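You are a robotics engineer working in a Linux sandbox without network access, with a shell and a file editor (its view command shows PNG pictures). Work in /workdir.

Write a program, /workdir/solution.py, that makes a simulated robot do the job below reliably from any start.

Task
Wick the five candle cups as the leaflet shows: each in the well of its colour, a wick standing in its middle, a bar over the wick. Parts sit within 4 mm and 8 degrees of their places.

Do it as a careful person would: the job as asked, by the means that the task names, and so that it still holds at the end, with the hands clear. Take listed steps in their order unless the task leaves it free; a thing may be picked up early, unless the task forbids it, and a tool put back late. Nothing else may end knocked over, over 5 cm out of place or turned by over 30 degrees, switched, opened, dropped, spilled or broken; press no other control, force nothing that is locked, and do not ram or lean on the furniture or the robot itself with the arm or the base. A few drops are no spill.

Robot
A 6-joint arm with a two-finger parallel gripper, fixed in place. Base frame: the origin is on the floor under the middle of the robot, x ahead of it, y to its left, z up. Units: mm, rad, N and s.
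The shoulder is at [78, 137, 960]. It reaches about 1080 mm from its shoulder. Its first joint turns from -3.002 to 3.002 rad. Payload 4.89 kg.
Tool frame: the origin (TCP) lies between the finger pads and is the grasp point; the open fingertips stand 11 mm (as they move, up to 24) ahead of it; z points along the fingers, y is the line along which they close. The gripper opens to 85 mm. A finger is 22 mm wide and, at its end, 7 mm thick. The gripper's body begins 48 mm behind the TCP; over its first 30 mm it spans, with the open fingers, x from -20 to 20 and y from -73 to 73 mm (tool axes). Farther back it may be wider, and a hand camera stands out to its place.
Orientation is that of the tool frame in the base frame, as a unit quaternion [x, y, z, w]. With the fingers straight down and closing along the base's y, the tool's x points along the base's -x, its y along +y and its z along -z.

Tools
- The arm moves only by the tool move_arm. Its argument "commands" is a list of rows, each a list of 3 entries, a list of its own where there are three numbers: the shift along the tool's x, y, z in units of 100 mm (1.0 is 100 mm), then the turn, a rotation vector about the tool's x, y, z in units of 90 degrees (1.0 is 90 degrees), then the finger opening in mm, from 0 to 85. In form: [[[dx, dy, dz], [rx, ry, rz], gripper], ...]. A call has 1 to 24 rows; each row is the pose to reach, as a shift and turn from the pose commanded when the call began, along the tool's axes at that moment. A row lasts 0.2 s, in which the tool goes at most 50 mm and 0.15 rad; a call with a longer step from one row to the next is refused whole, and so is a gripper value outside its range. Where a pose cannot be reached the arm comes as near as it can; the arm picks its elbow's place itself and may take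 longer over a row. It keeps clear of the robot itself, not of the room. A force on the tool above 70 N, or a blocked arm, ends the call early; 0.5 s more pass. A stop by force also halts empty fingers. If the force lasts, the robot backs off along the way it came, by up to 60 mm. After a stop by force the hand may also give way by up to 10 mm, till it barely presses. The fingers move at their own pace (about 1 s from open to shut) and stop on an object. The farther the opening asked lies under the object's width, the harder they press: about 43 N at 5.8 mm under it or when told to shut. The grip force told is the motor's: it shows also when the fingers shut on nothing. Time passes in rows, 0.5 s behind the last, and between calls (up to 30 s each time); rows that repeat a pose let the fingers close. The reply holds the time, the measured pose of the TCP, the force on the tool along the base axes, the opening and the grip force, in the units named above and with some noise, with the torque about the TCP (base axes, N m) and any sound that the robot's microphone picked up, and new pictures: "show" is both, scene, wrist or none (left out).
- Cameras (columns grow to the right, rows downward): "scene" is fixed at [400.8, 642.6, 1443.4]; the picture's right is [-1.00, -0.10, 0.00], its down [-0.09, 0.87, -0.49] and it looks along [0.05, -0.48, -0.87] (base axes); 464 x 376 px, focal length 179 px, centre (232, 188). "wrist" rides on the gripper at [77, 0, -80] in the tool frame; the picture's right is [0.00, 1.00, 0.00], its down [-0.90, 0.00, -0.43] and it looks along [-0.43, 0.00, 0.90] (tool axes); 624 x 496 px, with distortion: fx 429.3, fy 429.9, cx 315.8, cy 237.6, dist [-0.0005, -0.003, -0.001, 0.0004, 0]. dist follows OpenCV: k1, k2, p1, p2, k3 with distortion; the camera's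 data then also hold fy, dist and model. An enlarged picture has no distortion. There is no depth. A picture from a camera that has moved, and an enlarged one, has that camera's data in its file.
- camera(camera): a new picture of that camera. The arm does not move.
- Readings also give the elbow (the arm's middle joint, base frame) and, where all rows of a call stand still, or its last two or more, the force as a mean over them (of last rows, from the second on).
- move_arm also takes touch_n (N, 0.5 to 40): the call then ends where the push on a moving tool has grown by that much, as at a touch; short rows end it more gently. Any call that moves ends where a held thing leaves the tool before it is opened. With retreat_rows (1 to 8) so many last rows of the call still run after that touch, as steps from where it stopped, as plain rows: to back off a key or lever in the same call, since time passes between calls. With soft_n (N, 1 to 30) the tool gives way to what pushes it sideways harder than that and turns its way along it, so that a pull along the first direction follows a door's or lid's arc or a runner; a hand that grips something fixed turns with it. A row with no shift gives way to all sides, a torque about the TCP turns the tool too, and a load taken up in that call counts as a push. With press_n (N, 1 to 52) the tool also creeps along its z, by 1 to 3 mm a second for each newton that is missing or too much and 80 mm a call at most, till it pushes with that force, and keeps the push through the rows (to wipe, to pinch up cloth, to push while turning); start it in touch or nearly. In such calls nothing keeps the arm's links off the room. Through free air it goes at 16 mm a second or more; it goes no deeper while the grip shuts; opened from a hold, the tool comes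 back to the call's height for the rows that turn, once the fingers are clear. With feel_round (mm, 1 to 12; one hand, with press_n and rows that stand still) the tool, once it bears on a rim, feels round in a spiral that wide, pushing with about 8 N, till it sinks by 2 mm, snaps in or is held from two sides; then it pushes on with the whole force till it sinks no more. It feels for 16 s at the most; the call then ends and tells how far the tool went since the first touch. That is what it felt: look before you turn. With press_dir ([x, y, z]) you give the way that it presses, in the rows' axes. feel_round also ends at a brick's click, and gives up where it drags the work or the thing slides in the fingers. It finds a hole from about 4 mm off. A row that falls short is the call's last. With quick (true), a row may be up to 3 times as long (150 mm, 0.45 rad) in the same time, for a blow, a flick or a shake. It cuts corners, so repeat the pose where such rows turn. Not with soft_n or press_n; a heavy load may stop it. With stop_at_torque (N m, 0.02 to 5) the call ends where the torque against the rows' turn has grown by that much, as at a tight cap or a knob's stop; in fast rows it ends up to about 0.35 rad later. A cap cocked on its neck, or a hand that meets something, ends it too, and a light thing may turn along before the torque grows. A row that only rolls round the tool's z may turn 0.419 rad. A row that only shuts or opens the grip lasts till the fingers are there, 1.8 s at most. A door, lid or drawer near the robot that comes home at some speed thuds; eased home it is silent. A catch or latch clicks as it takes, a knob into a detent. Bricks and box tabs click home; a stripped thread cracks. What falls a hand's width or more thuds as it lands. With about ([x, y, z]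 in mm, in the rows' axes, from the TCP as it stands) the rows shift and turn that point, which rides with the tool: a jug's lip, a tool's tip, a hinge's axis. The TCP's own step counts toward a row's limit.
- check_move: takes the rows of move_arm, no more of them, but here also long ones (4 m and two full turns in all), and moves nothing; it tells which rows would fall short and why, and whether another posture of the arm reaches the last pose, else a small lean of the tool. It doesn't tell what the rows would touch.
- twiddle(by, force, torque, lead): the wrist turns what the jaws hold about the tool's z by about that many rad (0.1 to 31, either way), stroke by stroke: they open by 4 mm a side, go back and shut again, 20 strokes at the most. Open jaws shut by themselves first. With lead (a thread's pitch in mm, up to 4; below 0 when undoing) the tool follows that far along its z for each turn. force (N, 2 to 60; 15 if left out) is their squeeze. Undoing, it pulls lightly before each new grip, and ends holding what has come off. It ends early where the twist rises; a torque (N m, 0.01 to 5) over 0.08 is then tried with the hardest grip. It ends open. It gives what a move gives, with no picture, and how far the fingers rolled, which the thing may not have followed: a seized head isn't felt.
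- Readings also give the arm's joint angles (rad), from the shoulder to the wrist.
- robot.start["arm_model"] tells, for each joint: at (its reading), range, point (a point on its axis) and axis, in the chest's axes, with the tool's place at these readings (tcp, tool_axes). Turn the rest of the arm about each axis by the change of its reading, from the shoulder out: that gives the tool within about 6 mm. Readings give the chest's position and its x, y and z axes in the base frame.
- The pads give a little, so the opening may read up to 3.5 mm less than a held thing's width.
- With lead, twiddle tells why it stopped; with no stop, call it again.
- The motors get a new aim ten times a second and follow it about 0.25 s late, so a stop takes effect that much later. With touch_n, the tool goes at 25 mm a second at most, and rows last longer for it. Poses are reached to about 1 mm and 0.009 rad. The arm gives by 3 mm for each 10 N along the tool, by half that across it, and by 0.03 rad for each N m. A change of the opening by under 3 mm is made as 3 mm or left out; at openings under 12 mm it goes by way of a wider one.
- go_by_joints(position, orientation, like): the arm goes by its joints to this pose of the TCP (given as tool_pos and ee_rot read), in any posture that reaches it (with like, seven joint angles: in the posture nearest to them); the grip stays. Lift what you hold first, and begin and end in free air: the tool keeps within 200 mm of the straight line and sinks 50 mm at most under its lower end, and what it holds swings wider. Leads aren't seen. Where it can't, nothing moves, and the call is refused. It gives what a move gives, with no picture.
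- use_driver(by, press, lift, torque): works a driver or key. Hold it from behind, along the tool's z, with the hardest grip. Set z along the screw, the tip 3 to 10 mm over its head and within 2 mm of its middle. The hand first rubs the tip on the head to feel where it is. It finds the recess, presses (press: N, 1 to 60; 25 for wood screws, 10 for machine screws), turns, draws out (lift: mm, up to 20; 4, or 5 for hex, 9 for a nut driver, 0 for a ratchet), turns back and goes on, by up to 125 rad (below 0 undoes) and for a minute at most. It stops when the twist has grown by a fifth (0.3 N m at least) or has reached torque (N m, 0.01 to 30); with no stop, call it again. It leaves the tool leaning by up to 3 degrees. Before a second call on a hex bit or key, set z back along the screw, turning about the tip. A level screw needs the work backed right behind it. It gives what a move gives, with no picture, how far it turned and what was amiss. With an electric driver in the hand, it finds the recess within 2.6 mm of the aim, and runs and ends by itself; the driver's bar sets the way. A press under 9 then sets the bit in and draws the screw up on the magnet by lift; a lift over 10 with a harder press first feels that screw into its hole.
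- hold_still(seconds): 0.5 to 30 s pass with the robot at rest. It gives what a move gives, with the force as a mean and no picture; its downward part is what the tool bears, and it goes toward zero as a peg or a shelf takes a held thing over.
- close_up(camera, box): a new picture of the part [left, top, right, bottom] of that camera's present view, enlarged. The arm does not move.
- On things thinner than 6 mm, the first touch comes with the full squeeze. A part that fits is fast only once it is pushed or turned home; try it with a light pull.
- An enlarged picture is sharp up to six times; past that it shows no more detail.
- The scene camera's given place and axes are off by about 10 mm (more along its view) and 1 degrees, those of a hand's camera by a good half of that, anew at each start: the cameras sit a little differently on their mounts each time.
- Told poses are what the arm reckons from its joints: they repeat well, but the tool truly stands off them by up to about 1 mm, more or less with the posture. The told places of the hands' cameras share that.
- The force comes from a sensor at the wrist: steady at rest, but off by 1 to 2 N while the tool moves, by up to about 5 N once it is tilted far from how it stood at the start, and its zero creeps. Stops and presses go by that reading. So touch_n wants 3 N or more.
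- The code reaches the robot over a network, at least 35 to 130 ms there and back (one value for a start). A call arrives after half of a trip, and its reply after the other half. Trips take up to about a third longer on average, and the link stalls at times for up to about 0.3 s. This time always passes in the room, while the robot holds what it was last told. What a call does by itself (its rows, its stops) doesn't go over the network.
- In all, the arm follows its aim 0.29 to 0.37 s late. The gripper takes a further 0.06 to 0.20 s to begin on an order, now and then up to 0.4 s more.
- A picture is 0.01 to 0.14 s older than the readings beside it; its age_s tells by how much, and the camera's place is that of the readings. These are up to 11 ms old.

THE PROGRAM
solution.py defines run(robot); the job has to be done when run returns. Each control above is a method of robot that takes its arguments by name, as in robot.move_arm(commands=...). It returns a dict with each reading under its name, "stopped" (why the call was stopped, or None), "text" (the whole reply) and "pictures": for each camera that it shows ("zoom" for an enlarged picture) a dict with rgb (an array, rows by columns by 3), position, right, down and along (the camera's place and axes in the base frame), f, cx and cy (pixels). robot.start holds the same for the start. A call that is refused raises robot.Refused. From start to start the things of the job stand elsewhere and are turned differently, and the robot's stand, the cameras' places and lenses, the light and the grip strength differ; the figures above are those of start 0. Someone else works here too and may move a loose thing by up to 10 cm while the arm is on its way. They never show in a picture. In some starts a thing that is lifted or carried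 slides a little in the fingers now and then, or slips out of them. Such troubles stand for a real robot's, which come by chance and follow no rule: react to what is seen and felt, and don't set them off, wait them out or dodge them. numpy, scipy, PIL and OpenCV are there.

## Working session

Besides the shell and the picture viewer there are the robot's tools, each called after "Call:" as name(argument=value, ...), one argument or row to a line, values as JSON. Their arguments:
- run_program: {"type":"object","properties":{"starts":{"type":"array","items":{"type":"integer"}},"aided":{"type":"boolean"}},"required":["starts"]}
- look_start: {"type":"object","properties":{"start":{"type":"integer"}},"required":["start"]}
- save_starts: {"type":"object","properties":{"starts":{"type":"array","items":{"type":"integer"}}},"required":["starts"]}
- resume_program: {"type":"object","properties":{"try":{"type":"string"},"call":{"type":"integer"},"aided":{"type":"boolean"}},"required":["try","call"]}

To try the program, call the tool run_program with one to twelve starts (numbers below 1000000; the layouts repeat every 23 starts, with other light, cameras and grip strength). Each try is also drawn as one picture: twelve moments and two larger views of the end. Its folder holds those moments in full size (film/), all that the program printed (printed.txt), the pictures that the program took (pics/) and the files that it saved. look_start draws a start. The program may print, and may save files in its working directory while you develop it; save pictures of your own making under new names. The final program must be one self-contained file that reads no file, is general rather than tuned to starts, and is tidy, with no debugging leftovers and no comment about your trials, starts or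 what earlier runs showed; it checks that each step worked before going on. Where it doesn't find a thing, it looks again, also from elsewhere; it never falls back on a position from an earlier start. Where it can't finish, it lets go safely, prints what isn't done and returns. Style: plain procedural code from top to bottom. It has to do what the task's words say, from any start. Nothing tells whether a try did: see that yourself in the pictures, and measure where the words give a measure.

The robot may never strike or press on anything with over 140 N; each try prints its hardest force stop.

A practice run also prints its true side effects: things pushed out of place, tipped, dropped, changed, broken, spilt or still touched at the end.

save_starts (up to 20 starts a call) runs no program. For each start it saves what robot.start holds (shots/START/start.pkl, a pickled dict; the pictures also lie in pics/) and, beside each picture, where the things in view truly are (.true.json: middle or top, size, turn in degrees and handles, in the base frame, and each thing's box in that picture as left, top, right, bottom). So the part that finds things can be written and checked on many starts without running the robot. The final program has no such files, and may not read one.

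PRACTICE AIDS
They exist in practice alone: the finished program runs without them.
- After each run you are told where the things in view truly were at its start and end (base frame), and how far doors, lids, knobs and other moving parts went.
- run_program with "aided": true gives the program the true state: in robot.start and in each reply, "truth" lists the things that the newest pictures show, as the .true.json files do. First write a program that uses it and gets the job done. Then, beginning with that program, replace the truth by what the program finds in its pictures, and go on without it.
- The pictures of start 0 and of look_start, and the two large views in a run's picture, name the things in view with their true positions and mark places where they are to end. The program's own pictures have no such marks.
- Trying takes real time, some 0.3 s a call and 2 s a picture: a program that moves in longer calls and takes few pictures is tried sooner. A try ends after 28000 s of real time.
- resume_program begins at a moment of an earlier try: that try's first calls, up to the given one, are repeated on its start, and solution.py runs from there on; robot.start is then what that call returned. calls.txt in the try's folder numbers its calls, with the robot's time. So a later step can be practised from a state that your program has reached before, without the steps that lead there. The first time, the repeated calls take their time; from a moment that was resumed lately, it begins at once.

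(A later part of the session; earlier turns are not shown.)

Call:
run_program(
  starts=[30,35,111,43,75,32,83,114,24,33],
)

```text
start 30: the program ran to its end; ended at 497 s after 201 calls; force stops 0; side effects: none; picture: runs/024_start30/film.png
truly, at the start (base frame, mm): pouring jig middle [355.0, 684.0, 762.0], turned 0.0 degrees; candle cup middle [46.0, 613.0, 776.0], turned 3.0 degrees; tabbed wick middle [476.0, 378.0, 746.0], turned 23.0 degrees; centring bar middle [605.0, 570.0, 763.0], turned 0.0 degrees; candle cup middle [280.0, 480.0, 776.0], turned -27.0 degrees; tabbed wick middle [595.0, 457.0, 789.0], turned 0.0 degrees; centring bar middle [705.0, 570.0, 763.0], turned 0.0 degrees; candle cup middle [214.0, 582.0, 776.0], turned 95.0 degrees; tabbed wick middle [655.0, 457.0, 789.0], turned 0.0 degrees; centring bar middle [646.0, 745.0, 751.0], turned -63.0 degrees; candle cup middle [33.0, 463.0, 776.0], turned -60.0 degrees; tabbed wick middle [565.0, 512.0, 789.0], turned 0.0 degrees; centring bar middle [728.0, 717.0, 755.0], turned -170.0 degrees; candle cup middle [134.0, 444.0, 776.0], turned 98.0 degrees; tabbed wick middle [625.0, 512.0, 789.0], turned 0.0 degrees; centring bar middle [630.0, 623.0, 762.0], turned -10.0 degrees
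truly, at the end (base frame, mm): pouring jig middle [355.0, 684.0, 762.0], turned 0.0 degrees; candle cup middle [212.0, 691.0, 790.0], turned -7.0 degrees; centring bar middle [211.0, 691.0, 820.0], turned 90.0 degrees; candle cup middle [284.0, 693.0, 790.0], turned 23.0 degrees; tabbed wick middle [354.0, 693.0, 809.0], turned 30.0 degrees; centring bar middle [354.0, 692.0, 820.0], turned 90.0 degrees; candle cup middle [354.0, 692.0, 790.0], turned 55.0 degrees; tabbed wick middle [427.0, 693.0, 809.0], turned 19.0 degrees; centring bar middle [427.0, 694.0, 820.0], turned -90.0 degrees; candle cup middle [427.0, 693.0, 790.0], turned -120.0 degrees; tabbed wick middle [211.0, 692.0, 809.0], turned 40.0 degrees; centring bar middle [499.0, 692.0, 820.0], turned -90.0 degrees; candle cup middle [499.0, 692.0, 790.0], turned 57.0 degrees; tabbed wick middle [284.0, 693.0, 809.0], turned 31.0 degrees; centring bar middle [283.0, 693.0, 820.0], turned 90.0 degrees; candle leaflet middle [355.0, 845.0, 873.0], turned 0.0 degrees
end t=497 undone []

start 35: the program ran to its end; ended at 490 s after 202 calls; force stops 0; side effects: none; picture: runs/024_start35/film.png
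truly, at the start (base frame, mm): pouring jig middle [255.0, 684.0, 762.0], turned 0.0 degrees; candle cup middle [146.0, 492.0, 776.0], turned 50.0 degrees; tabbed wick middle [430.0, 375.0, 746.0], turned 172.0 degrees; centring bar middle [505.0, 570.0, 763.0], turned 0.0 degrees; candle cup middle [235.0, 521.0, 776.0], turned 17.0 degrees; tabbed wick middle [495.0, 457.0, 789.0], turned 0.0 degrees; centring bar middle [634.0, 566.0, 761.0], turned -142.0 degrees; candle cup middle [-85.0, 649.0, 776.0], turned -164.0 degrees; tabbed wick middle [555.0, 457.0, 789.0], turned 0.0 degrees; centring bar middle [505.0, 620.0, 763.0], turned 0.0 degrees; candle cup middle [-89.0, 500.0, 776.0], turned 126.0 degrees; tabbed wick middle [465.0, 512.0, 789.0], turned 0.0 degrees; centring bar middle [629.0, 697.0, 758.0], turned 174.0 degrees; candle cup middle [-14.0, 599.0, 776.0], turned 179.0 degrees; tabbed wick middle [540.0, 498.0, 789.0], turned 88.0 degrees; centring bar middle [573.0, 740.0, 751.0], turned -13.0 degrees
truly, at the end (base frame, mm): pouring jig middle [255.0, 684.0, 762.0], turned 0.0 degrees; candle cup middle [111.0, 692.0, 790.0], turned 60.0 degrees; centring bar middle [183.0, 693.0, 820.0], turned 90.0 degrees; candle cup middle [183.0, 692.0, 790.0], turned 57.0 degrees; tabbed wick middle [183.0, 692.0, 809.0], turned 41.0 degrees; centring bar middle [255.0, 691.0, 820.0], turned -90.0 degrees; candle cup middle [255.0, 692.0, 790.0], turned -154.0 degrees; tabbed wick middle [327.0, 691.0, 809.0], turned 30.0 degrees; centring bar middle [112.0, 692.0, 820.0], turned 90.0 degrees; candle cup middle [327.0, 692.0, 790.0], turned 57.0 degrees; tabbed wick middle [111.0, 692.0, 809.0], turned 40.0 degrees; centring bar middle [326.0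, 691.0, 820.0], turned -91.0 degrees; candle cup middle [399.0, 692.0, 790.0], turned 119.0 degrees; tabbed wick middle [254.0, 692.0, 809.0], turned 117.0 degrees; centring bar middle [399.0, 691.0, 820.0], turned -90.0 degrees; candle leaflet middle [255.0, 845.0, 873.0], turned 0.0 degrees
end t=490 undone []

start 111: the program crashed; ended at 1257 s after 405 calls; force stops 0; side effects: none; picture: runs/024_start111/film.png
truly, at the start (base frame, mm): pouring jig middle [105.0, 684.0, 762.0], turned 0.0 degrees; candle cup middle [-204.0, 600.0, 776.0], turned 97.0 degrees; tabbed wick middle [272.0, 384.0, 746.0], turned 178.0 degrees; centring bar middle [355.0, 570.0, 763.0], turned 0.0 degrees; candle cup middle [145.0, 473.0, 776.0], turned 16.0 degrees; tabbed wick middle [343.0, 466.0, 789.0], turned 173.0 degrees; centring bar middle [455.0, 570.0, 763.0], turned 0.0 degrees; candle cup middle [-283.0, 514.0, 776.0], turned -131.0 degrees; tabbed wick middle [405.0, 457.0, 789.0], turned 0.0 degrees; centring bar middle [355.0, 620.0, 763.0], turned 0.0 degrees; candle cup middle [-18.0, 567.0, 776.0], turned -88.0 degrees; tabbed wick middle [315.0, 512.0, 789.0], turned 0.0 degrees; centring bar middle [483.0, 701.0, 761.0], turned -143.0 degrees; candle cup middle [54.0, 421.0, 773.0], turned 38.0 degrees; tabbed wick middle [375.0, 512.0, 789.0], turned 0.0 degrees; centring bar middle [397.0, 680.0, 755.0], turned -80.0 degrees
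truly, at the end (base frame, mm): pouring jig middle [105.0, 684.0, 762.0], turned 0.0 degrees; candle cup middle [-40.0, 691.0, 790.0], turned 87.0 degrees; tabbed wick middle [179.0, 461.0, 751.0], turned -26.0 degrees; centring bar middle [355.0, 570.0, 763.0], turned 0.0 degrees; candle cup middle [33.0, 692.0, 790.0], turned 56.0 degrees; tabbed wick middle [105.0, 692.0, 809.0], turned -147.0 degrees; centring bar middle [455.0, 570.0, 763.0], turned 0.0 degrees; candle cup middle [105.0, 692.0, 790.0], turned -152.0 degrees; tabbed wick middle [177.0, 693.0, 809.0], turned 30.0 degrees; centring bar middle [355.0, 620.0, 763.0], turned 0.0 degrees; candle cup middle [177.0, 692.0, 790.0], turned -67.0 degrees; tabbed wick middle [-40.0, 691.0, 809.0], turned 41.0 degrees; centring bar middle [483.0, 701.0, 761.0], turned -144.0 degrees; candle cup middle [248.0, 692.0, 790.0], turned -10.0 degrees; tabbed wick middle [33.0, 693.0, 809.0], turned 40.0 degrees; centring bar middle [397.0, 680.0, 755.0], turned -80.0 degrees
Looking again: the fingers didn't close on a wick
Looking again: the fingers didn't close on a wick
Looking again: no way to hold a wick
Looking again: no way to hold a wick
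Looking again: no way to hold a wick
Looking again: no way to hold a wick
Looking again: no way to hold a wick
Looking again: no way to hold a wick
Looking again: no way to hold a wick
Leaving out a view: the arm falls short
Leaving out a view: the arm falls short
Traceback (most recent call last):
  File "solution.py", line 1803, in run
    do_job(world)
    ~~~~~~^^^^^^^
  File "solution.py", line 1775, in do_job
    do_step(world, due[0])
    ~~~~~~~^^^^^^^^^^^^^^^
  File "solution.py", line 1763, in do_step
    inspect(world, well)
    ~~~~~~~^^^^^^^^^^^^^
  File "solution.py", line 1422, in inspect
    take_stock(world, close_views(world, well), well)
                      ~~~~~~~~~~~^^^^^^^^^^^^^
  File "solution.py", line 1417, in close_views
    return look(world, places, away=230, height=55)
  File "solution.py", line 1322, in look
    views.append(travel(world, aloft(world, tool)))
                 ~~~~~~^^^^^^^^^^^^^^^^^^^^^^^^^^^
  File "solution.py", line 1096, in travel
    return move_freely(world, rise + path + sink, picture=True)
  File "solution.py", line 1021, in move_freely
    view = move(world, poses + poses[-1:] * (2 if picture else 0), step, picture)
  File "solution.py", line 1012, in move
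    view = take_reply(world, world.robot.move_arm(commands=as_commands(world, rows), **options, **show))
                             ~~~~~~~~~~~~~~~~~~~~^^^^^^^^^^^^^^^^^^^^^^^^^^^^^^^^^^^^^^^^^^^^^^^^^^^^^^
  File "solution.py", line 1849, in g
    if world.reply['t'] > CAP: log('CAP'); raise SystemError('cap')
                                           ^^^^^^^^^^^^^^^^^^^^^^^^
SystemError: cap

start 43: the program ran to its end; ended at 514 s after 211 calls; force stops 0; side effects: none; picture: runs/024_start43/film.png
truly, at the start (base frame, mm): pouring jig middle [405.0, 684.0, 762.0], turned 0.0 degrees; candle cup middle [44.0, 420.0, 773.0], turned -130.0 degrees; tabbed wick middle [572.0, 378.0, 746.0], turned -4.0 degrees; centring bar middle [655.0, 570.0, 763.0], turned 0.0 degrees; candle cup middle [126.0, 523.0, 776.0], turned -173.0 degrees; centring bar middle [755.0, 570.0, 763.0], turned 0.0 degrees; candle cup middle [46.0, 639.0, 776.0], turned -100.0 degrees; candle cup middle [45.0, 544.0, 776.0], turned 121.0 degrees; centring bar middle [795.0, 683.0, 760.0], turned -14.0 degrees; candle cup middle [380.0, 514.0, 776.0], turned -59.0 degrees; blue t-shirt middle [-172.0, 360.0, 777.0], its own corners (two of the hem, then the upper outer ends) [[-130.0, 342.0, 748.0], [-196.0, 347.0, 747.0], [-263.0, 343.0, 747.0], [-117.0, 404.0, 747.0]], the middle of its top edge [-211.0, 371.0, 782.0], 20% lying open
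truly, at the end (base frame, mm): pouring jig middle [405.0, 684.0, 762.0], turned 0.0 degrees; candle cup middle [261.0, 692.0, 790.0], turned -128.0 degrees; centring bar middle [260.0, 692.0, 820.0], turned 90.0 degrees; candle cup middle [333.0, 692.0, 790.0], turned 136.0 degrees; tabbed wick middle [406.0, 693.0, 809.0], turned 20.0 degrees; centring bar middle [405.0, 692.0, 820.0], turned 90.0 degrees; candle cup middle [405.0, 692.0, 790.0], turned -160.0 degrees; tabbed wick middle [478.0, 693.0, 809.0], turned 31.0 degrees; centring bar middle [333.0, 691.0, 820.0], turned 90.0 degrees; candle cup middle [477.0, 692.0, 790.0], turned 61.0 degrees; tabbed wick middle [261.0, 692.0, 809.0], turned 30.0 degrees; centring bar middle [549.0, 692.0, 820.0], turned -90.0 degrees; candle cup middle [549.0, 692.0, 790.0], turned -80.0 degrees; tabbed wick middle [333.0, 692.0, 809.0], turned 30.0 degrees; centring bar middle [477.0, 692.0, 820.0], turned 90.0 degrees; candle leaflet middle [405.0, 845.0, 873.0], turned 0.0 degrees
truly, parts that move: small shipping carton left bottom flap turns from 90 (shut) to 0 (open) degrees: 0 at the start, 0 to 0 on the way, 0 at the end; small shipping carton back bottom flap turns from 90 (shut) to 0 (open) degrees: 0 at the start, 0 to 0 on the way, 0 at the end; small shipping carton front bottom flap turns from 90 (shut) to 0 (open) degrees: 0 at the start, 0 to 0 on the way, 0 at the end
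Looking again: the fingers didn't close on a bar
end t=514 undone []

start 75: the program ran to its end; ended at 516 s after 221 calls; force stops 0; side effects: none; picture: runs/024_start75/film.png
truly, at the start (base frame, mm): pouring jig middle [205.0, 684.0, 762.0], turned 0.0 degrees; candle cup middle [-107.0, 520.0, 776.0], turned 86.0 degrees; centring bar middle [455.0, 570.0, 763.0], turned 0.0 degrees; candle cup middle [109.0, 418.0, 773.0], turned 152.0 degrees; tabbed wick middle [445.0, 457.0, 789.0], turned 0.0 degrees; centring bar middle [555.0, 570.0, 763.0], turned 0.0 degrees; candle cup middle [245.0, 469.0, 776.0], turned 173.0 degrees; tabbed wick middle [505.0, 457.0, 789.0], turned 0.0 degrees; centring bar middle [455.0, 620.0, 763.0], turned 0.0 degrees; candle cup middle [-177.0, 522.0, 776.0], turned 1.0 degrees; tabbed wick middle [415.0, 512.0, 789.0], turned 0.0 degrees; centring bar middle [616.0, 663.0, 755.0], turned -59.0 degrees; candle cup middle [126.0, 550.0, 776.0], turned 120.0 degrees; tabbed wick middle [475.0, 512.0, 789.0], turned 0.0 degrees; centring bar middle [495.0, 689.0, 757.0], turned -53.0 degrees; candle board middle [205.0, 585.0, 750.0], turned 0.0 degrees
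truly, at the end (base frame, mm): pouring jig middle [205.0, 684.0, 762.0], turned 0.0 degrees; candle cup middle [62.0, 691.0, 790.0], turned 66.0 degrees; centring bar middle [132.0, 691.0, 820.0], turned 90.0 degrees; candle cup middle [133.0, 692.0, 790.0], turned -161.0 degrees; tabbed wick middle [133.0, 692.0, 809.0], turned 34.0 degrees; centring bar middle [205.0, 691.0, 820.0], turned 90.0 degrees; candle cup middle [205.0, 691.0, 790.0], turned -131.0 degrees; tabbed wick middle [277.0, 692.0, 809.0], turned 17.0 degrees; centring bar middle [60.0, 691.0, 820.0], turned 90.0 degrees; candle cup middle [277.0, 692.0, 790.0], turned -80.0 degrees; tabbed wick middle [61.0, 692.0, 809.0], turned 39.0 degrees; centring bar middle [278.0, 692.0, 820.0], turned -90.0 degrees; candle cup middle [349.0, 692.0, 790.0], turned 70.0 degrees; tabbed wick middle [204.0, 691.0, 809.0], turned 30.0 degrees; centring bar middle [349.0, 693.0, 820.0], turned -90.0 degrees; candle leaflet middle [205.0, 845.0, 873.0], turned 0.0 degrees
Looking again: stopped in row 6: the held thing left the tool; the commanded pose is now the measured one
Looking again: stopped in row 10: the held thing left the tool; the commanded pose is now the measured one
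end t=516 undone []

start 32: the program ran to its end; ended at 472 s after 201 calls; force stops 0; side effects: none; picture: runs/024_start32/film.png
truly, at the start (base frame, mm): pouring jig middle [205.0, 684.0, 762.0], turned 0.0 degrees; candle cup middle [-9.0, 568.0, 776.0], turned 88.0 degrees; tabbed wick middle [376.0, 374.0, 780.0], turned 42.0 degrees; centring bar middle [455.0, 570.0, 763.0], turned 0.0 degrees; candle cup middle [142.0, 485.0, 776.0], turned -156.0 degrees; tabbed wick middle [445.0, 457.0, 789.0], turned 0.0 degrees; centring bar middle [555.0, 570.0, 763.0], turned 0.0 degrees; candle cup middle [-102.0, 437.0, 776.0], turned 81.0 degrees; tabbed wick middle [531.0, 451.0, 789.0], turned -20.0 degrees; centring bar middle [455.0, 620.0, 763.0], turned 0.0 degrees; candle cup middle [-5.0, 471.0, 776.0], turned -145.0 degrees; tabbed wick middle [415.0, 512.0, 789.0], turned 0.0 degrees; centring bar middle [582.0, 711.0, 757.0], turned 116.0 degrees; candle cup middle [-147.0, 598.0, 776.0], turned -78.0 degrees; tabbed wick middle [475.0, 512.0, 789.0], turned 0.0 degrees; centring bar middle [465.0, 733.0, 755.0], turned -12.0 degrees
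truly, at the end (base frame, mm): pouring jig middle [205.0, 684.0, 762.0], turned 0.0 degrees; candle cup middle [62.0, 691.0, 790.0], turned 88.0 degrees; centring bar middle [134.0, 693.0, 820.0], turned 90.0 degrees; candle cup middle [134.0, 693.0, 790.0], turned -116.0 degrees; tabbed wick middle [205.0, 693.0, 809.0], turned 29.0 degrees; centring bar middle [277.0, 692.0, 820.0], turned 90.0 degrees; candle cup middle [205.0, 692.0, 790.0], turned 91.0 degrees; tabbed wick middle [277.0, 692.0, 809.0], turned 10.0 degrees; centring bar middle [62.0, 692.0, 820.0], turned 90.0 degrees; candle cup middle [278.0, 691.0, 790.0], turned -125.0 degrees; tabbed wick middle [62.0, 692.0, 809.0], turned 40.0 degrees; centring bar middle [348.0, 692.0, 820.0], turned -90.0 degrees; candle cup middle [348.0, 692.0, 790.0], turned -158.0 degrees; tabbed wick middle [134.0, 693.0, 809.0], turned 30.0 degrees; centring bar middle [205.0, 692.0, 820.0], turned -90.0 degrees; candle leaflet middle [205.0, 845.0, 873.0], turned 0.0 degrees
end t=472 undone []

start 83: the program ran to its end; ended at 474 s after 200 calls; force stops 0; side effects: none; picture: runs/024_start83/film.png
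truly, at the start (base frame, mm): pouring jig middle [105.0, 684.0, 762.0], turned 0.0 degrees; candle cup middle [-262.0, 466.0, 776.0], turned 76.0 degrees; tabbed wick middle [182.0, 398.0, 780.0], turned -126.0 degrees; centring bar middle [285.0, 563.0, 755.0], turned 44.0 degrees; candle cup middle [-20.0, 466.0, 776.0], turned 157.0 degrees; tabbed wick middle [345.0, 457.0, 789.0], turned 0.0 degrees; centring bar middle [482.0, 593.0, 762.0], turned 3.0 degrees; candle cup middle [85.0, 537.0, 776.0], turned -177.0 degrees; tabbed wick middle [405.0, 457.0, 789.0], turned 0.0 degrees; centring bar middle [355.0, 620.0, 763.0], turned 0.0 degrees; candle cup middle [-176.0, 416.0, 772.0], turned 8.0 degrees; tabbed wick middle [315.0, 512.0, 789.0], turned 0.0 degrees; centring bar middle [461.0, 732.0, 752.0], turned -129.0 degrees; candle cup middle [107.0, 468.0, 776.0], turned -178.0 degrees; tabbed wick middle [375.0, 512.0, 789.0], turned 0.0 degrees; centring bar middle [341.0, 700.0, 757.0], turned -162.0 degrees
truly, at the end (base frame, mm): pouring jig middle [105.0, 684.0, 762.0], turned 0.0 degrees; candle cup middle [-39.0, 692.0, 790.0], turned 56.0 degrees; centring bar middle [33.0, 693.0, 820.0], turned 90.0 degrees; candle cup middle [33.0, 692.0, 790.0], turned 178.0 degrees; tabbed wick middle [105.0, 692.0, 809.0], turned 40.0 degrees; centring bar middle [106.0, 692.0, 820.0], turned 90.0 degrees; candle cup middle [105.0, 692.0, 790.0], turned -147.0 degrees; tabbed wick middle [177.0, 693.0, 809.0], turned 28.0 degrees; centring bar middle [-38.0, 692.0, 820.0], turned 90.0 degrees; candle cup middle [177.0, 692.0, 790.0], turned 6.0 degrees; tabbed wick middle [-39.0, 692.0, 809.0], turned 41.0 degrees; centring bar middle [178.0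, 692.0, 820.0], turned -91.0 degrees; candle cup middle [249.0, 692.0, 790.0], turned -148.0 degrees; tabbed wick middle [33.0, 693.0, 809.0], turned 40.0 degrees; centring bar middle [248.0, 692.0, 820.0], turned -90.0 degrees; candle leaflet middle [108.0, 849.0, 873.0], turned 1.0 degrees
end t=474 undone []

start 114: the program ran to its end; ended at 568 s after 218 calls; force stops 0; side effects: none; picture: runs/024_start114/film.png
truly, at the start (base frame, mm): pouring jig middle [391.0, 730.0, 762.0], turned 0.0 degrees; candle cup middle [6.0, 581.0, 776.0], turned -60.0 degrees; tabbed wick middle [528.0, 516.0, 789.0], turned -129.0 degrees; centring bar middle [640.0, 614.0, 763.0], turned 0.0 degrees; candle cup middle [367.0, 571.0, 776.0], turned 139.0 degrees; tabbed wick middle [629.0, 501.0, 789.0], turned 0.0 degrees; centring bar middle [740.0, 613.0, 763.0], turned 0.0 degrees; candle cup middle [186.0, 635.0, 776.0], turned -38.0 degrees; tabbed wick middle [689.0, 501.0, 789.0], turned 0.0 degrees; centring bar middle [640.0, 664.0, 763.0], turned 0.0 degrees; candle cup middle [281.0, 544.0, 776.0], turned -123.0 degrees; tabbed wick middle [599.0, 556.0, 789.0], turned 0.0 degrees; centring bar middle [740.0, 663.0, 763.0], turned 0.0 degrees; candle cup middle [26.0, 676.0, 776.0], turned -86.0 degrees; tabbed wick middle [659.0, 556.0, 789.0], turned 0.0 degrees; centring bar middle [679.0, 745.0, 757.0], turned -10.0 degrees
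truly, at the end (base frame, mm): pouring jig middle [391.0, 730.0, 762.0], turned 0.0 degrees; candle cup middle [247.0, 740.0, 790.0], turned -110.0 degrees; tabbed wick middle [247.0, 740.0, 809.0], turned -100.0 degrees; centring bar middle [318.0, 738.0, 820.0], turned 90.0 degrees; candle cup middle [319.0, 739.0, 790.0], turned -172.0 degrees; tabbed wick middle [461.0, 738.0, 809.0], turned 79.0 degrees; centring bar middle [462.0, 737.0, 820.0], turned 89.0 degrees; candle cup middle [391.0, 739.0, 790.0], turned -89.0 degrees; centring bar middle [247.0, 739.0, 820.0], turned 89.0 degrees; candle cup middle [462.0, 737.0, 790.0], turned -154.0 degrees; tabbed wick middle [318.0, 739.0, 809.0], turned 29.0 degrees; centring bar middle [390.0, 739.0, 820.0], turned 89.0 degrees; candle cup middle [535.0, 736.0, 790.0], turned -146.0 degrees; tabbed wick middle [391.0, 740.0, 809.0], turned 29.0 degrees; centring bar middle [535.0, 737.0, 820.0], turned -90.0 degrees; candle leaflet middle [405.0, 895.0, 873.0], turned 0.0 degrees
truly, parts that move: small shipping carton back bottom flap turns from 90 (shut) to 0 (open) degrees: 0 at the start, 0 to 0 on the way, 0 at the end; small shipping carton left bottom flap turns from 90 (shut) to 0 (open) degrees: 0 at the start, 0 to 0 on the way, 0 at the end; small shipping carton front bottom flap turns from 90 (shut) to 0 (open) degrees: 0 at the start, 0 to 0 on the way, 0 at the end
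end t=568 undone []

start 24: the program ran to its end; ended at 448 s after 197 calls; force stops 0; side effects: none; picture: runs/024_start24/film.png
truly, at the start (base frame, mm): pouring jig middle [301.0, 719.0, 762.0], turned -179.0 degrees; candle cup middle [221.0, 555.0, 776.0], turned 161.0 degrees; tabbed wick middle [440.0, 431.0, 780.0], turned -19.0 degrees; centring bar middle [536.0, 611.0, 763.0], turned 28.0 degrees; candle cup middle [-10.0, 526.0, 776.0], turned 90.0 degrees; tabbed wick middle [545.0, 507.0, 789.0], turned 0.0 degrees; centring bar middle [675.0, 626.0, 763.0], turned 24.0 degrees; candle cup middle [22.0, 636.0, 776.0], turned 46.0 degrees; tabbed wick middle [605.0, 507.0, 789.0], turned 0.0 degrees; centring bar middle [636.0, 753.0, 755.0], turned -8.0 degrees; candle cup middle [-64.0, 644.0, 776.0], turned -156.0 degrees; tabbed wick middle [515.0, 562.0, 789.0], turned 0.0 degrees; centring bar middle [635.0, 686.0, 763.0], turned 176.0 degrees; candle cup middle [331.0, 521.0, 776.0], turned 52.0 degrees; tabbed wick middle [575.0, 562.0, 789.0], turned 0.0 degrees; centring bar middle [563.0, 757.0, 755.0], turned 71.0 degrees
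truly, at the end (base frame, mm): pouring jig middle [301.0, 719.0, 762.0], turned -179.0 degrees; candle cup middle [445.0, 714.0, 790.0], turned 122.0 degrees; tabbed wick middle [445.0, 714.0, 809.0], turned 2.0 degrees; centring bar middle [157.0, 707.0, 820.0], turned 91.0 degrees; candle cup middle [373.0, 712.0, 790.0], turned 31.0 degrees; tabbed wick middle [301.0, 712.0, 809.0], turned 30.0 degrees; centring bar middle [445.0, 713.0, 820.0], turned 91.0 degrees; candle cup middle [301.0, 712.0, 790.0], turned -12.0 degrees; tabbed wick middle [373.0, 713.0, 809.0], turned 31.0 degrees; centring bar middle [374.0, 713.0, 820.0], turned 91.0 degrees; candle cup middle [230.0, 710.0, 790.0], turned -146.0 degrees; tabbed wick middle [156.0, 708.0, 809.0], turned 31.0 degrees; centring bar middle [231.0, 709.0, 820.0], turned -90.0 degrees; candle cup middle [157.0, 708.0, 790.0], turned 73.0 degrees; tabbed wick middle [229.0, 710.0, 809.0], turned 30.0 degrees; centring bar middle [300.0, 711.0, 820.0], turned 91.0 degrees
end t=448 undone []

start 33: the program crashed; ended at 1252 s after 355 calls; force stops 0; side effects: none; picture: runs/024_start33/film.png
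truly, at the start (base frame, mm): pouring jig middle [355.0, 734.0, 762.0], turned 0.0 degrees; candle cup middle [4.0, 622.0, 776.0], turned 171.0 degrees; tabbed wick middle [512.0, 494.0, 789.0], turned 57.0 degrees; centring bar middle [605.0, 620.0, 763.0], turned 0.0 degrees; candle cup middle [359.0, 567.0, 776.0], turned -60.0 degrees; tabbed wick middle [595.0, 507.0, 789.0], turned 0.0 degrees; centring bar middle [705.0, 620.0, 763.0], turned 0.0 degrees; candle cup middle [278.0, 557.0, 776.0], turned 75.0 degrees; tabbed wick middle [655.0, 507.0, 789.0], turned 0.0 degrees; centring bar middle [678.0, 793.0, 751.0], turned 114.0 degrees; candle cup middle [42.0, 516.0, 776.0], turned -154.0 degrees; tabbed wick middle [565.0, 562.0, 789.0], turned 0.0 degrees; centring bar middle [758.0, 753.0, 755.0], turned -147.0 degrees; candle cup middle [149.0, 496.0, 776.0], turned 72.0 degrees; tabbed wick middle [625.0, 562.0, 789.0], turned 0.0 degrees; centring bar middle [637.0, 696.0, 761.0], turned -28.0 degrees
truly, at the end (base frame, mm): pouring jig middle [355.0, 734.0, 762.0], turned 0.0 degrees; candle cup middle [212.0, 742.0, 790.0], turned 161.0 degrees; candle cup middle [283.0, 742.0, 790.0], turned 1.0 degrees; tabbed wick middle [426.0, 743.0, 809.0], turned 60.0 degrees; candle cup middle [355.0, 741.0, 790.0], turned 45.0 degrees; tabbed wick middle [498.0, 741.0, 809.0], turned 100.0 degrees; centring bar middle [687.0, 827.0, 746.0], turned 135.0 degrees; candle cup middle [427.0, 742.0, 790.0], turned 150.0 degrees; centring bar middle [427.0, 742.0, 820.0], turned -90.0 degrees; candle cup middle [498.0, 742.0, 790.0], turned 32.0 degrees; candle board middle [355.0, 635.0, 750.0], turned 0.0 degrees; candle leaflet middle [355.0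, 895.0, 873.0], turned 0.0 degrees
Looking again: stopped in row 5: the held thing left the tool; the commanded pose is now the measured one
Looking again: no way to hold a bar
Looking again: no way to hold a bar
Looking again: no way to hold a bar
Looking again: no way to hold a bar
Looking again: no way to hold a bar
Looking again: no way to hold a bar
Looking again: no way to hold a bar
Traceback (most recent call last):
  File "solution.py", line 1803, in run
    do_job(world)
    ~~~~~~^^^^^^^
  File "solution.py", line 1775, in do_job
    do_step(world, due[0])
    ~~~~~~~^^^^^^^^^^^^^^^
  File "solution.py", line 1763, in do_step
    inspect(world, well)
    ~~~~~~~^^^^^^^^^^^^^
  File "solution.py", line 1422, in inspect
    take_stock(world, close_views(world, well), well)
                      ~~~~~~~~~~~^^^^^^^^^^^^^
  File "solution.py", line 1417, in close_views
    return look(world, places, away=230, height=55)
  File "solution.py", line 1322, in look
    views.append(travel(world, aloft(world, tool)))
                 ~~~~~~^^^^^^^^^^^^^^^^^^^^^^^^^^^
  File "solution.py", line 1096, in travel
    return move_freely(world, rise + path + sink, picture=True)
  File "solution.py", line 1021, in move_freely
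    view = move(world, poses + poses[-1:] * (2 if picture else 0), step, picture)
  File "solution.py", line 1012, in move
    view = take_reply(world, world.robot.move_arm(commands=as_commands(world, rows), **options, **show))
                             ~~~~~~~~~~~~~~~~~~~~^^^^^^^^^^^^^^^^^^^^^^^^^^^^^^^^^^^^^^^^^^^^^^^^^^^^^^
  File "solution.py", line 1849, in g
    if world.reply['t'] > CAP: log('CAP'); raise SystemError('cap')
                                           ^^^^^^^^^^^^^^^^^^^^^^^^
SystemError: cap
```

```bash
cd /workdir; grep -v ' stock \|in cup\|   well\|mouth vote' runs/024_start111/log.txt | sed -n '/pick wick/,$p' | cut -c1-230 | head -90
```

```text
  70   186s pick wick [314.4 512.6 789.4] tilt 0 -> well 0 0 cost 0 grip 3/21 lean 0
  71   195s     pick wick mark 0.84 d [0.4 0.2 0. ] rot [0. 0. 0.] 
  74   198s   grip missed -0.1 gap 3.3 force 24 None
  75   203s     hold wick mark 0.83 d [-0.1  0.3  0.1] rot [-0.  -0.7  0. ] 
  75   203s     target cup mark 0.65 d [-0.2 -1.1  0. ] rot [ 0.  0. -0.] 
  77   207s   put missed 1.6 off [0.1 0.4] force [-0.5, 0.2, 1.0] stopped in row 4: the force on the tool 
  78   209s   slid off [-0.2 -0.6  0.1] force [-0.3, -0.4, -0.3] None
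  81   213s     left wick mark 0.82 d [-0.4 -0.4 -0. ] rot [ 0.  0. -0.] 
  81   213s pick wick [374.3 512.6 789.4] tilt 0 -> well 1 1 cost 0 grip 3/21 lean 0
  82   217s     pick wick mark 0.84 d [0.5 0.  0. ] rot [0. 0. 0.] 
  85   221s   grip missed -0.1 gap 3.3 force 24 None
  86   225s     hold wick mark 0.82 d [ 0.1 -0.2  0.1] rot [ 0.  -0.2 -0. ] 
  86   225s     target cup mark 0.59 d [ 0.6 -0.2  0. ] rot [0. 0. 0.] 
  88   230s   put missed 1.3 off [-0.3  0.5] force [-0.6, 0.4, 0.3] stopped in row 4: the force on the tool 
  89   231s   slid off [ 0.3 -0.2  0.1] force [-0.3, -0.9, 0.1] None
  92   236s     left wick mark 0.88 d [ 0.5  0.6 -0. ] rot [ 0.  0. -0.] 
  92   236s pick wick [342.4 466.7 789.4] tilt 0 -> well 2 2 cost 0 grip 3/21 lean 0
  93   239s     pick wick mark 0.87 d [ 0.3 -0.1  0. ] rot [0. 0. 0.] 
  96   243s   grip missed -0.4 gap 3.3 force 24 None
  97   247s     hold wick mark 0.87 d [0.1 0.  0. ] rot [-0.  0.  0.] 
  97   247s     target cup mark 0.66 d [ 0.8 -0.3  0. ] rot [0. 0. 0.] 
  99   251s   put missed 1.9 off [ 0.2 -0.2] force [-0.6, 0.5, 0.9] stopped in row 4: the force on the tool 
 100   253s   slid off [-0.4 -0.4  0. ] force [0.1, -0.5, -0.4] None
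 103   257s     left wick mark 0.89 d [ 0.  -0.2 -0. ] rot [ 0.  0. -0.] 
 103   257s pick wick [404.4 457.7 789.4] tilt 0 -> well 3 3 cost 0 grip 3/21 lean 0
 104   261s     pick wick mark 0.86 d [0.3 0.2 0. ] rot [0.  0.  0.1] 
 107   264s   grip missed 0.1 gap 3.3 force 24 None
 108   268s     hold wick mark 0.86 d [ 0.1 -0.4  0. ] rot [0.  0.3 0. ] 
 108   268s     target cup mark 0.63 d [0.3 0.  0. ] rot [0. 0. 0.] 
 110   273s   put missed 1.6 off [-0.3  1. ] force [-1.0, 0.1, 1.3] stopped in row 4: the force on the tool 
 111   274s   slid off [ 0.6 -0.4  0.1] force [-0.7, -0.6, -0.1] None
 114   279s     left wick mark 0.85 d [1.2 2.6 0. ] rot [-0.  0. -0.] 
 131   321s parts: b(354,570,762 t0 0.80) b(454,571,762 t0 0.76) b(354,620,762 t0 0.72) b(396,680,754 t0 0.68) b(481,703,759 t7 0.68) c0(-39,691,789 t0 0.57) c1(33,692,789 t0 0.80) c2(105,692,789 t0 0.68) c3(176,692,789 t0 0.74) c
 131   321s pick wick [270.6 374.8 744.2] tilt 84 -> well 4 None cost 45 grip 3/21 lean 39
 132   334s     pick wick mark 0.59 d [ 0.5  3.5 -0. ] rot [ 0.2 -0.4  0. ] 
 132   334s pick wick [271.1 378.3 744.2] tilt 84 -> well 4 None cost 45 grip 3/21 lean 39
 133   338s     pick wick mark 0.59 d [-0.1 -0.5 -0.1] rot [-0.1  4.6  0. ] 
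 136   341s   grip missed 0.4 gap 3.3 force 24 None
 138   348s     hold wick mark 0.78 d [0.1 6.9 7.2] rot [ 0.  18.6 -0. ] 
 140   356s     hold wick mark 0.31 d [-0.7 -0.1 -0. ] rot [-0.2  0.  -0. ] 
 146   370s parts: b(354,571,762 t0 0.70) b(454,571,761 t0 0.64) b(354,621,762 t0 0.72) b(396,681,753 t0 0.68) b(481,703,759 t7 0.68) c0(-39,691,789 t0 0.57) c1(33,692,789 t0 0.80) c2(105,692,789 t0 0.68) c3(176,692,789 t0 0.74) c
 146   370s pick wick [189.9 500.6 756. ] tilt 88 -> well 4 4 cost 59 grip 3/12 lean 63
 148   378s     pick wick mark 0.50 d [-1.9  0.7 -0. ] rot [ 1.3 -0.6 -0. ] 
 151   382s   grip missed -0.4 gap 3.3 force 24 None
 153   389s     hold wick mark 0.73 d [-0.3  6.2  9. ] rot [-1.4 36.8  0.5] 
 155   396s     hold wick mark 0.26 d [-11.    0.2   0.4] rot [  0.2 -35.9  -0.9] 
 161   410s parts: b(354,570,762 t0 0.72) b(456,572,759 t0 0.66) b(354,620,762 t0 0.76) b(396,681,753 t0 0.70) b(481,703,759 t7 0.68) c0(-39,691,789 t0 0.57) c1(33,692,789 t0 0.80) c2(105,692,789 t0 0.68) c3(176,692,789 t0 0.74) c
 161   410s pick wick [192.1 497.9 761.9] tilt 92 -> well 4 4 cost 40 grip 3/21 lean 57
 163   418s     pick wick mark 0.52 d [-3.   2.4 -0. ] rot [ 2.1 -0.1  0. ] 
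 163   418s pick wick [189.1 500.3 761.9] tilt 92 -> well 4 4 cost 40 grip 3/21 lean 57
 164   421s     pick wick mark 0.53 d [0.1 0.  0. ] rot [0.1 2.3 0. ] 
 167   424s   grip missed 0.0 gap 18.7 force 29 None
 168   426s TROUBLE [234.5 500.3 771.8] the fingers didn't close on a wick
 172   436s parts: b(354,571,761 t0 0.70) b(454,571,761 t0 0.65) b(354,621,761 t0 0.76) b(396,681,753 t0 0.66) b(481,703,759 t7 0.68) c0(-39,691,789 t0 0.57) c1(33,692,789 t0 0.80) c2(105,692,789 t0 0.68) c3(176,692,789 t0 0.74) c
 172   436s pick wick [190.3 498.7 759.4] tilt 87 -> well 4 4 cost 85 grip 3/21 lean 52
 174   449s     pick wick mark 0.56 d [-0.7  1.7  0. ] rot [0.7 1.3 0. ] 
 177   452s   grip missed 0.4 gap 18.7 force 28 None
 178   454s TROUBLE [233.4 499.9 774.5] the fingers didn't close on a wick
 182   464s parts: b(354,571,761 t0 0.70) b(456,571,759 t0 0.65) b(354,621,761 t0 0.75) b(397,681,753 t0 0.67) b(481,703,759 t7 0.68) c0(-39,691,789 t0 0.57) c1(33,692,789 t0 0.80) c2(105,692,789 t0 0.68) c3(176,692,789 t0 0.74) c
 182   464s pick wick [190.  499.6 756.7] tilt 87 -> well 4 None cost 54 grip 3/21 lean 27
 183   474s     pick wick mark 0.58 d [ 1.2  0.6 -0. ] rot [ 1.   3.2 -0. ] 
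 186   477s   grip missed -0.2 gap 3.3 force 24 None
 188   485s     hold wick mark 0.71 d [2.2 3.7 2.5] rot [ 0.1  1.6 -0. ] 
 189   488s     hold wick mark 0.66 d [0.2 0.2 0.1] rot [-0.  0. -0.] 
 190   488s SHORT rm can: row 3 (row 3: the arm would meet the robot's body; short by 18.0 mm and 0.0 rad) [181.1, 477.2, 803.8]
 195   501s parts: b(354,571,761 t0 0.71) b(456,571,759 t0 0.63) b(354,621,762 t0 0.77) b(396,681,754 t0 0.73) b(481,703,759 t7 0.68) c0(-39,691,789 t0 0.57) c1(33,692,789 t0 0.80) c2(105,692,789 t0 0.68) c3(176,692,789 t0 0.74) c
 195   501s TROUBLE [226.1 434.6 995.4] no way to hold a wick
 199   515s parts: b(354,571,761 t0 0.71) b(456,571,759 t0 0.63) b(354,621,762 t0 0.70) b(396,681,754 t0 0.73) b(481,703,759 t7 0.68) c0(-39,691,789 t0 0.57) c1(33,692,789 t0 0.80) c2(105,692,789 t0 0.68) c3(176,692,789 t0 0.74) c
 199   515s TROUBLE [210.1 395.8 996.1] no way to hold a wick
 203   526s parts: b(354,571,761 t0 0.69) b(456,571,759 t0 0.63) b(354,621,762 t0 0.71) b(396,681,754 t0 0.73) b(481,703,759 t7 0.68) c0(-39,691,789 t0 0.57) c1(33,692,789 t0 0.80) c2(105,692,789 t0 0.68) c3(176,692,789 t0 0.74) c
 203   526s TROUBLE [209.6 395.6 995.2] no way to hold a wick
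 207   536s parts: b(354,571,761 t0 0.70) b(456,571,759 t0 0.63) b(354,621,761 t0 0.72) b(396,681,754 t0 0.73) b(481,703,759 t7 0.68) c0(-39,691,789 t0 0.57) c1(33,692,789 t0 0.80) c2(105,692,789 t0 0.68) c3(176,692,789 t0 0.74) c
 207   536s TROUBLE [210.2 395.1 995.1] no way to hold a wick
 211   549s parts: b(354,571,761 t0 0.70) b(456,571,759 t0 0.63) b(354,621,762 t0 0.74) b(396,681,754 t0 0.73) b(481,703,759 t7 0.68) c0(-39,691,789 t0 0.57) c1(33,692,789 t0 0.80) c2(105,692,789 t0 0.68) c3(176,692,789 t0 0.74) c
 211   549s TROUBLE [210.7 395.2 995.5] no way to hold a wick
 215   562s parts: b(354,571,762 t0 0.69) b(456,571,759 t0 0.63) b(354,620,762 t0 0.72) b(396,681,754 t0 0.73) b(481,703,759 t7 0.68) c0(-39,691,789 t0 0.57) c1(33,692,789 t0 0.80) c2(105,692,789 t0 0.68) c3(176,692,789 t0 0.74) c
 215   562s TROUBLE [210.1 395.  995.3] no way to hold a wick
 219   574s parts: b(354,571,761 t0 0.66) b(456,571,759 t0 0.63) b(354,621,761 t0 0.73) b(396,681,754 t0 0.73) b(481,703,759 t7 0.68) c0(-39,691,789 t0 0.57) c1(33,692,789 t0 0.80) c2(105,692,789 t0 0.68) c3(176,692,789 t0 0.74) c
 219   574s TROUBLE [209.8 394.7 995.4] no way to hold a wick
 223   587s parts: b(354,571,761 t0 0.69) b(456,571,759 t0 0.63) b(354,621,761 t0 0.72) b(396,681,754 t0 0.73) b(481,703,759 t7 0.68) c0(-39,691,789 t0 0.57) c1(33,692,789 t0 0.80) c2(105,692,789 t0 0.68) c3(176,692,789 t0 0.74) c
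 231   609s SHORT rm can: row 4 (row 4: the arm would meet the robot's body; short by 15.0 mm and 0.122 rad) [-77.3, 336.0, 1005.7]
 231   611s   LAG 118.5 14.5
 238   628s parts: b(354,570,763 t0 0.80) b(454,570,762 t0 0.77) b(354,621,761 t0 0.72) b(396,680,754 t0 0.67) b(481,702,760 t7 0.70) c0(-39,691,789 t0 0.57) c1(33,692,789 t0 0.80) c2(105,692,789 t0 0.68) c3(176,692,789 t0 0.74) c
 238   628s INSPECT 0
 241   646s parts: b(354,570,763 t0 0.80) b(454,570,762 t0 0.77) b(354,621,761 t0 0.72) b(396,680,754 t0 0.67) b(481,702,760 t7 0.70) c0(-39,691,789 t0 0.70) c1(33,692,789 t0 0.80) c2(105,692,789 t0 0.68) c3(176,692,789 t0 0.74) c
 241   646s INSPECT 1
 244   659s parts: b(354,570,763 t0 0.80) b(454,570,762 t0 0.77) b(354,621,761 t0 0.72) b(396,680,754 t0 0.67) b(481,702,760 t7 0.70) c0(-39,691,789 t0 0.70) c1(32,692,789 t0 0.72) c2(105,692,789 t0 0.68) c3(176,692,789 t0 0.74) c
 244   659s INSPECT 2
 247   672s parts: b(354,570,763 t0 0.80) b(454,570,762 t0 0.77) b(354,621,761 t0 0.72) b(396,680,754 t0 0.67) b(481,702,760 t7 0.70) c0(-39,691,789 t0 0.70) c1(32,692,789 t0 0.72) c2(105,692,789 t0 0.75) c3(176,692,789 t0 0.74) c
 247   672s INSPECT 3
```

```bash
cd /workdir && grep -v ' stock \|in cup\|   well\|mouth vote' runs/024_start33/log.txt | sed -n '/pick bar/,$p' | cut -c1-330 | head -50; cat tmp/why.py; cat tmp/dev.py tmp/sv.py
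```

```text
 130   306s pick bar [606.  619.3 762.2] tilt 0 -> well 0 0 cost 2 grip 16/34 lean 0
 131   311s     pick bar mark 0.70 d [-0.1 -0.4  0.1] rot [-0.  -0.5 -0.1] 
 134   315s   grip missed -0.1 gap 15.9 force 22 None
 136   321s     hold bar mark 0.66 d [ 0.   0.1 -0.1] rot [ 0.4 -0.3  0.1] 
 136   321s     target cup mark 0.64 d [ 0.  -0.8  0. ] rot [ 0.  0. -0.] 
 136   321s     target wick mark 0.74 d [-0.1  0.1 -0. ] rot [ 0.  0. -0.] 
 138   325s   put missed 0.1 off [ 0.1 -0.8] force [0.5, 0.5, 1.1] stopped in row 3: the force on the tool 
 141   330s     left bar mark 0.66 d [ 0.  -1.3  0. ] rot [-0. -0. -0.] 
 141   330s pick bar [638.4 695.8 760.1] tilt 9 -> well 1 1 cost 14 grip 16/34 lean 5
 142   334s     pick bar mark 0.74 d [-0.5 -0.   0.2] rot [-0.1  0.3 -0.2] 
 145   338s   grip missed -0.1 gap 15.9 force 22 None
 146   343s     hold bar mark 0.64 d [-0.1 -0.2  1.1] rot [ 0.1 -1.4  0. ] 
 146   343s     target cup mark 0.69 d [ 0.1 -0.5 -0. ] rot [ 0.  0. -0.] 
 146   343s     target wick mark 0.74 d [0.3 0.5 0. ] rot [-0. -0. -0.] 
 148   347s   put missed 0.9 off [-0.2  0.2] force [-0.1, 0.9, 0.1] stopped in row 3: the force on the tool 
 151   351s     left bar mark 0.70 d [ 0.7 -0.1 -0. ] rot [-8.2 -2.1  0.1] 
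 152   354s     left bar mark 0.60 d [-0.  -0.2 -0. ] rot [ 0.  -0.1 -0. ] 
 152   354s pick bar [706.1 619.4 762.2] tilt 0 -> well 2 2 cost 6 grip 16/34 lean 0
 154   360s     pick bar mark 0.66 d [-0.  -0.1  0. ] rot [-0.   0.1  0.2] 
 157   364s   grip missed -1.0 gap 15.9 force 22 None
 159   370s     hold bar mark 0.65 d [ 0.  -0.3 -1. ] rot [ 0.4  0.2 -0.1] 
 159   370s     target cup mark 0.65 d [ 0.1 -0.8  0. ] rot [0. 0. 0.] 
 159   370s     target wick mark 0.79 d [-0.1 -0.2 -0. ] rot [ 0. -0. -0.] 
 161   375s   put missed 1.1 off [0.3 0.9] force [-0.1, 0.9, 0.7] stopped in row 3: the force on the tool 
 164   379s     left bar mark 0.64 d [ 0.2 -0.8  0. ] rot [ 0. -0.  0.] 
 164   379s pick bar [679.1 791.9 750.2] tilt 8 -> well 3 3 cost 53 grip 16/25 lean 30
 165   383s     pick bar mark 0.68 d [-0.8  0.5  0. ] rot [0.  0.1 0.1] 
 168   386s   grip missed -0.6 gap 17.7 force 22 None
 169   386s STOP stopped in row 5: the held thing left the tool; the commanded pose is now the measured one [634.8, 779.7, 895.3] 8.4
 169   388s TROUBLE [635.  779.3 895.4] stopped in row 5: the held thing left the tool; the commanded pose is now the measured one
 174   399s parts: b(758,751,755 t0 0.71) c0(212,740,789 t0 0.71) c1(283,740,789 t0 0.82) c2(356,740,789 t0 0.73) c3(428,740,789 t0 0.82) c4(499,741,789 t0 0.78) w(212,741,808 t0 0.76) w(284,741,808 t0 0.79) w(356,741,808 t0 0.73) w(426,742,808 t0 0.76) w(498,740,808 t0 0.76) b(212,740,819 t0 0.75) b(284,741,819 t0 0.71) b(356,7
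 174   399s pick bar [758.4 751.6 755.5] tilt 0 -> well 3 3 cost 24 grip 16/34 lean 25
 175   413s     pick bar mark 0.76 d [-0.2 -0.   0.1] rot [0.  0.5 0. ] 
 178   416s   grip missed -0.0 gap 15.9 force 18 None
 179   420s     hold bar mark 0.61 d [-0.1  1.5 -1. ] rot [0.2 0.7 0.3] 
 179   420s     target cup mark 0.49 d [-0.3  1.   0. ] rot [ 0. -0. -0.] 
 179   420s     target wick mark 0.66 d [ 0.4  1.2 -0. ] rot [ 0.  0. -0.] 
 181   424s   put missed 0.5 off [ 0.2 -0. ] force [0.3, -0.1, 1.5] stopped in row 3: the force on the tool 
 184   428s     left bar mark 0.74 d [-0.4  1.   0. ] rot [ 0.  -0.1  0. ] 
 184   428s TROUBLE [395.  714.8 899.2] no way to hold a bar
 188   438s parts: c0(212,740,789 t0 0.71) c1(283,740,789 t0 0.82) c2(356,740,789 t0 0.73) c3(428,740,789 t0 0.82) c4(499,741,789 t0 0.78) w(212,741,808 t0 0.76) w(284,741,808 t0 0.79) w(356,741,808 t0 0.73) w(426,742,808 t0 0.76) w(498,740,808 t0 0.76) b(212,740,819 t0 0.75) b(284,741,819 t0 0.71) b(356,740,819 t0 0.67) b(688,8
 188   438s TROUBLE [695.6 676.4 955.3] no way to hold a bar
 192   448s parts: c0(212,740,789 t0 0.71) c1(283,740,789 t0 0.82) c2(356,740,789 t0 0.73) c3(428,740,789 t0 0.82) c4(499,741,789 t0 0.78) w(212,741,808 t0 0.76) w(284,741,808 t0 0.79) w(356,741,808 t0 0.73) w(426,742,808 t0 0.76) w(498,740,808 t0 0.76) b(212,740,819 t0 0.75) b(284,741,819 t0 0.71) b(356,740,819 t0 0.67) b(688,8
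 192   448s TROUBLE [695.3 676.2 954.9] no way to hold a bar
 196   458s parts: c0(212,740,789 t0 0.71) c1(283,740,789 t0 0.82) c2(356,740,789 t0 0.73) c3(428,740,789 t0 0.82) c4(499,741,789 t0 0.78) w(212,741,808 t0 0.76) w(284,741,808 t0 0.79) w(356,741,808 t0 0.73) w(426,742,808 t0 0.76) w(498,740,808 t0 0.76) b(212,740,819 t0 0.75) b(284,741,819 t0 0.71) b(356,740,819 t0 0.67) b(688,8
 196   458s TROUBLE [695.6 676.2 955.3] no way to hold a bar
 200   477s parts: c0(212,740,789 t0 0.71) c1(283,740,789 t0 0.82) c2(356,740,789 t0 0.73) c3(428,740,789 t0 0.82) c4(499,741,789 t0 0.78) w(212,741,808 t0 0.76) w(284,741,808 t0 0.79) w(356,741,808 t0 0.73) w(426,742,808 t0 0.76) w(498,740,808 t0 0.76) b(212,740,819 t0 0.75) b(284,741,819 t0 0.71) b(356,740,819 t0 0.67) b(688,8
 200   477s TROUBLE [694.9 676.5 955.9] no way to hold a bar
 204   495s parts: c0(212,740,789 t0 0.71) c1(283,740,789 t0 0.82) c2(356,740,789 t0 0.73) c3(428,740,789 t0 0.82) c4(499,741,789 t0 0.78) w(212,741,808 t0 0.76) w(284,741,808 t0 0.79) w(356,741,808 t0 0.73) w(426,742,808 t0 0.76) w(498,740,808 t0 0.76) b(212,740,819 t0 0.75) b(284,741,819 t0 0.71) b(356,740,819 t0 0.67) b(688,8
 204   495s TROUBLE [695.  676.  955.3] no way to hold a bar
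exec(open('/workdir/tmp/sv.py').read())
MINSP=8
def why(w,p,n=16):
    here=close_to(obstacles(w,p),p.pose[:3,3],380)
    start=p.pose if p.kind=='bar' else about_axis(p.pose[:3,3],p.pose[:3,2])
    rows=[]
    for h in grips(p.kind):
        for pose in turned(p.kind,start):
            tool=pose@h.approach
            if lean(tool)>67 or abs(tool[2,1])>.65: continue
            sp=[reach_left(w,backed_off(tool,k),ARM_FOLDED) for k in (0,70)]
            if min(sp)<MINSP: continue
            worst=(99,)
            for height,gap in ((0,h.opening),(0,h.width),(25,h.opening),(55,h.opening)):
                pts,r=arm_balls(w,backed_off(tool,height),gap)
                g=pts[:,2]-r-ground(w,pts)
                worst=min(worst,(g.min(),'ground',height,(inv(tool)@np.r_[pts[np.argmin(g)],1])[:3].round().astype(int).tolist()))
                for k,b in enumerate(here): worst=min(worst,((gap_to(b,pts)-r).min()-b.margin,'body %s'%inv(b.inverse)[:3,3].round(),height,(inv(tool)@np.r_[pts[np.argmin(gap_to(b,pts)-r)],1])[:3].round().astype(int).tolist()))
            rows.append((worst[0],'w %d/%d cost %.0f lean %.0f dir %.0f reach %s roll %.1f'%(h.width,h.opening,h.cost,lean(tool),heading(tool[:3,2]),np.round(sp),roll_of(w,tool)),worst[1:]))
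    for r in sorted(rows,key=lambda r:-r[0])[:n]: print('%.1f'%r[0],*r[1:])
def odd(w,kind):
    return [p for p in w.parts if p.kind==kind and not among(p,[seated(w,kind,k) for k in ALL_WELLS])]
if __name__=='__main__' and len(sys.argv)>2:
    w=W(sys.argv[1])
    for p in odd(w,sys.argv[2]):
        print(p.kind,p.pose[:3,3],'axis',p.pose[:3,2].round(2).tolist(),'board',carry(inv(w.board),p.pose[:3,3]),'shoulder',w.shoulder,'board heading',heading(w.board[:3,0]))
        p.failed_tools=[]
        print([ (lambda pl: pl and (round(pl.cost),pl.well,round(lean(pl.tool))))(plan_pick(w,p,0,lee)) for lee in (0,2)])
        why(w,p,int(sys.argv[3]) if len(sys.argv)>3 else 10)
import sys,glob,pickle,time,json
import numpy as np, cv2
for f in sorted(glob.glob('/workdir/src/[a-z]_*.py')): exec(compile(open(f).read(),f,'exec'))
np.set_printoptions(precision=1,suppress=True,linewidth=170)
def toolof(o): return frame(Rotation.from_quat(o['ee_rot']).as_matrix(),o['tool_pos'])
def vof(o,mount=np.eye(4)): return make_view(o['pictures']['wrist'],o['finger_gap'],mount)
def overlay(v,items,sc=1,crop=None):
    im=np.uint8(np.clip(v.rgb,0,255))[:,:,::-1].copy(); im[v.free==0]=im[v.free==0]//4*3
    im=cv2.resize(im,None,fx=sc,fy=sc,interpolation=cv2.INTER_CUBIC)
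    for kind,pose in items:
        for u in drawn(v,kind,pose)[1]:
            if abs(u).max()<2000: cv2.circle(im,tuple(np.int32(((u+.5)*sc-.5)*16)),int(16*(1 if sc>1 else .7)),(0,0,255),-1,cv2.LINE_AA,4)
    if crop:
        c=np.int32(project(v,crop[0][:3,3])*sc); im=cv2.getRectSubPix(im,(crop[1],crop[1]),(float(c[0]),float(c[1])))
    return im
def sheet(ims,cols,out='/workdir/tmp/x1.png'):
    ims=list(ims)
    while len(ims)%cols: ims.append(np.zeros_like(ims[0]))
    cv2.imwrite(out,np.vstack([np.hstack(ims[k:k+cols]) for k in range(0,len(ims),cols)]))
exec(open('/workdir/tmp/dev.py').read())
def log(*a,**k): pass
PLACE=[CAMERA_PLACE]
def pics(run): return sorted(glob.glob(run+'/pics/*_wrist.png'))[1:]
def pview(f,mount,gap=85):
    p=json.load(open(f[:-4]+'.json')); p['rgb']=cv2.imread(f)[:,:,::-1].copy(); return make_view(p,gap,mount,PLACE[0])
def first_world(run):
    s=sorted(glob.glob(run+'/s0*.pkl'))[0]; return W(s), int(s[-8:-4])
def survey(run,n=12):
    w,call=first_world(run); return w,[pview(f,w.mount) for f in pics(run)[:n]]

def W(f):
    w=Record(**pickle.load(open(f,'rb')))
    if not hasattr(w,'leaflet'): w.leaflet=behind(w.board)
    PLACE[0]=w.camera_place
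    return w
```

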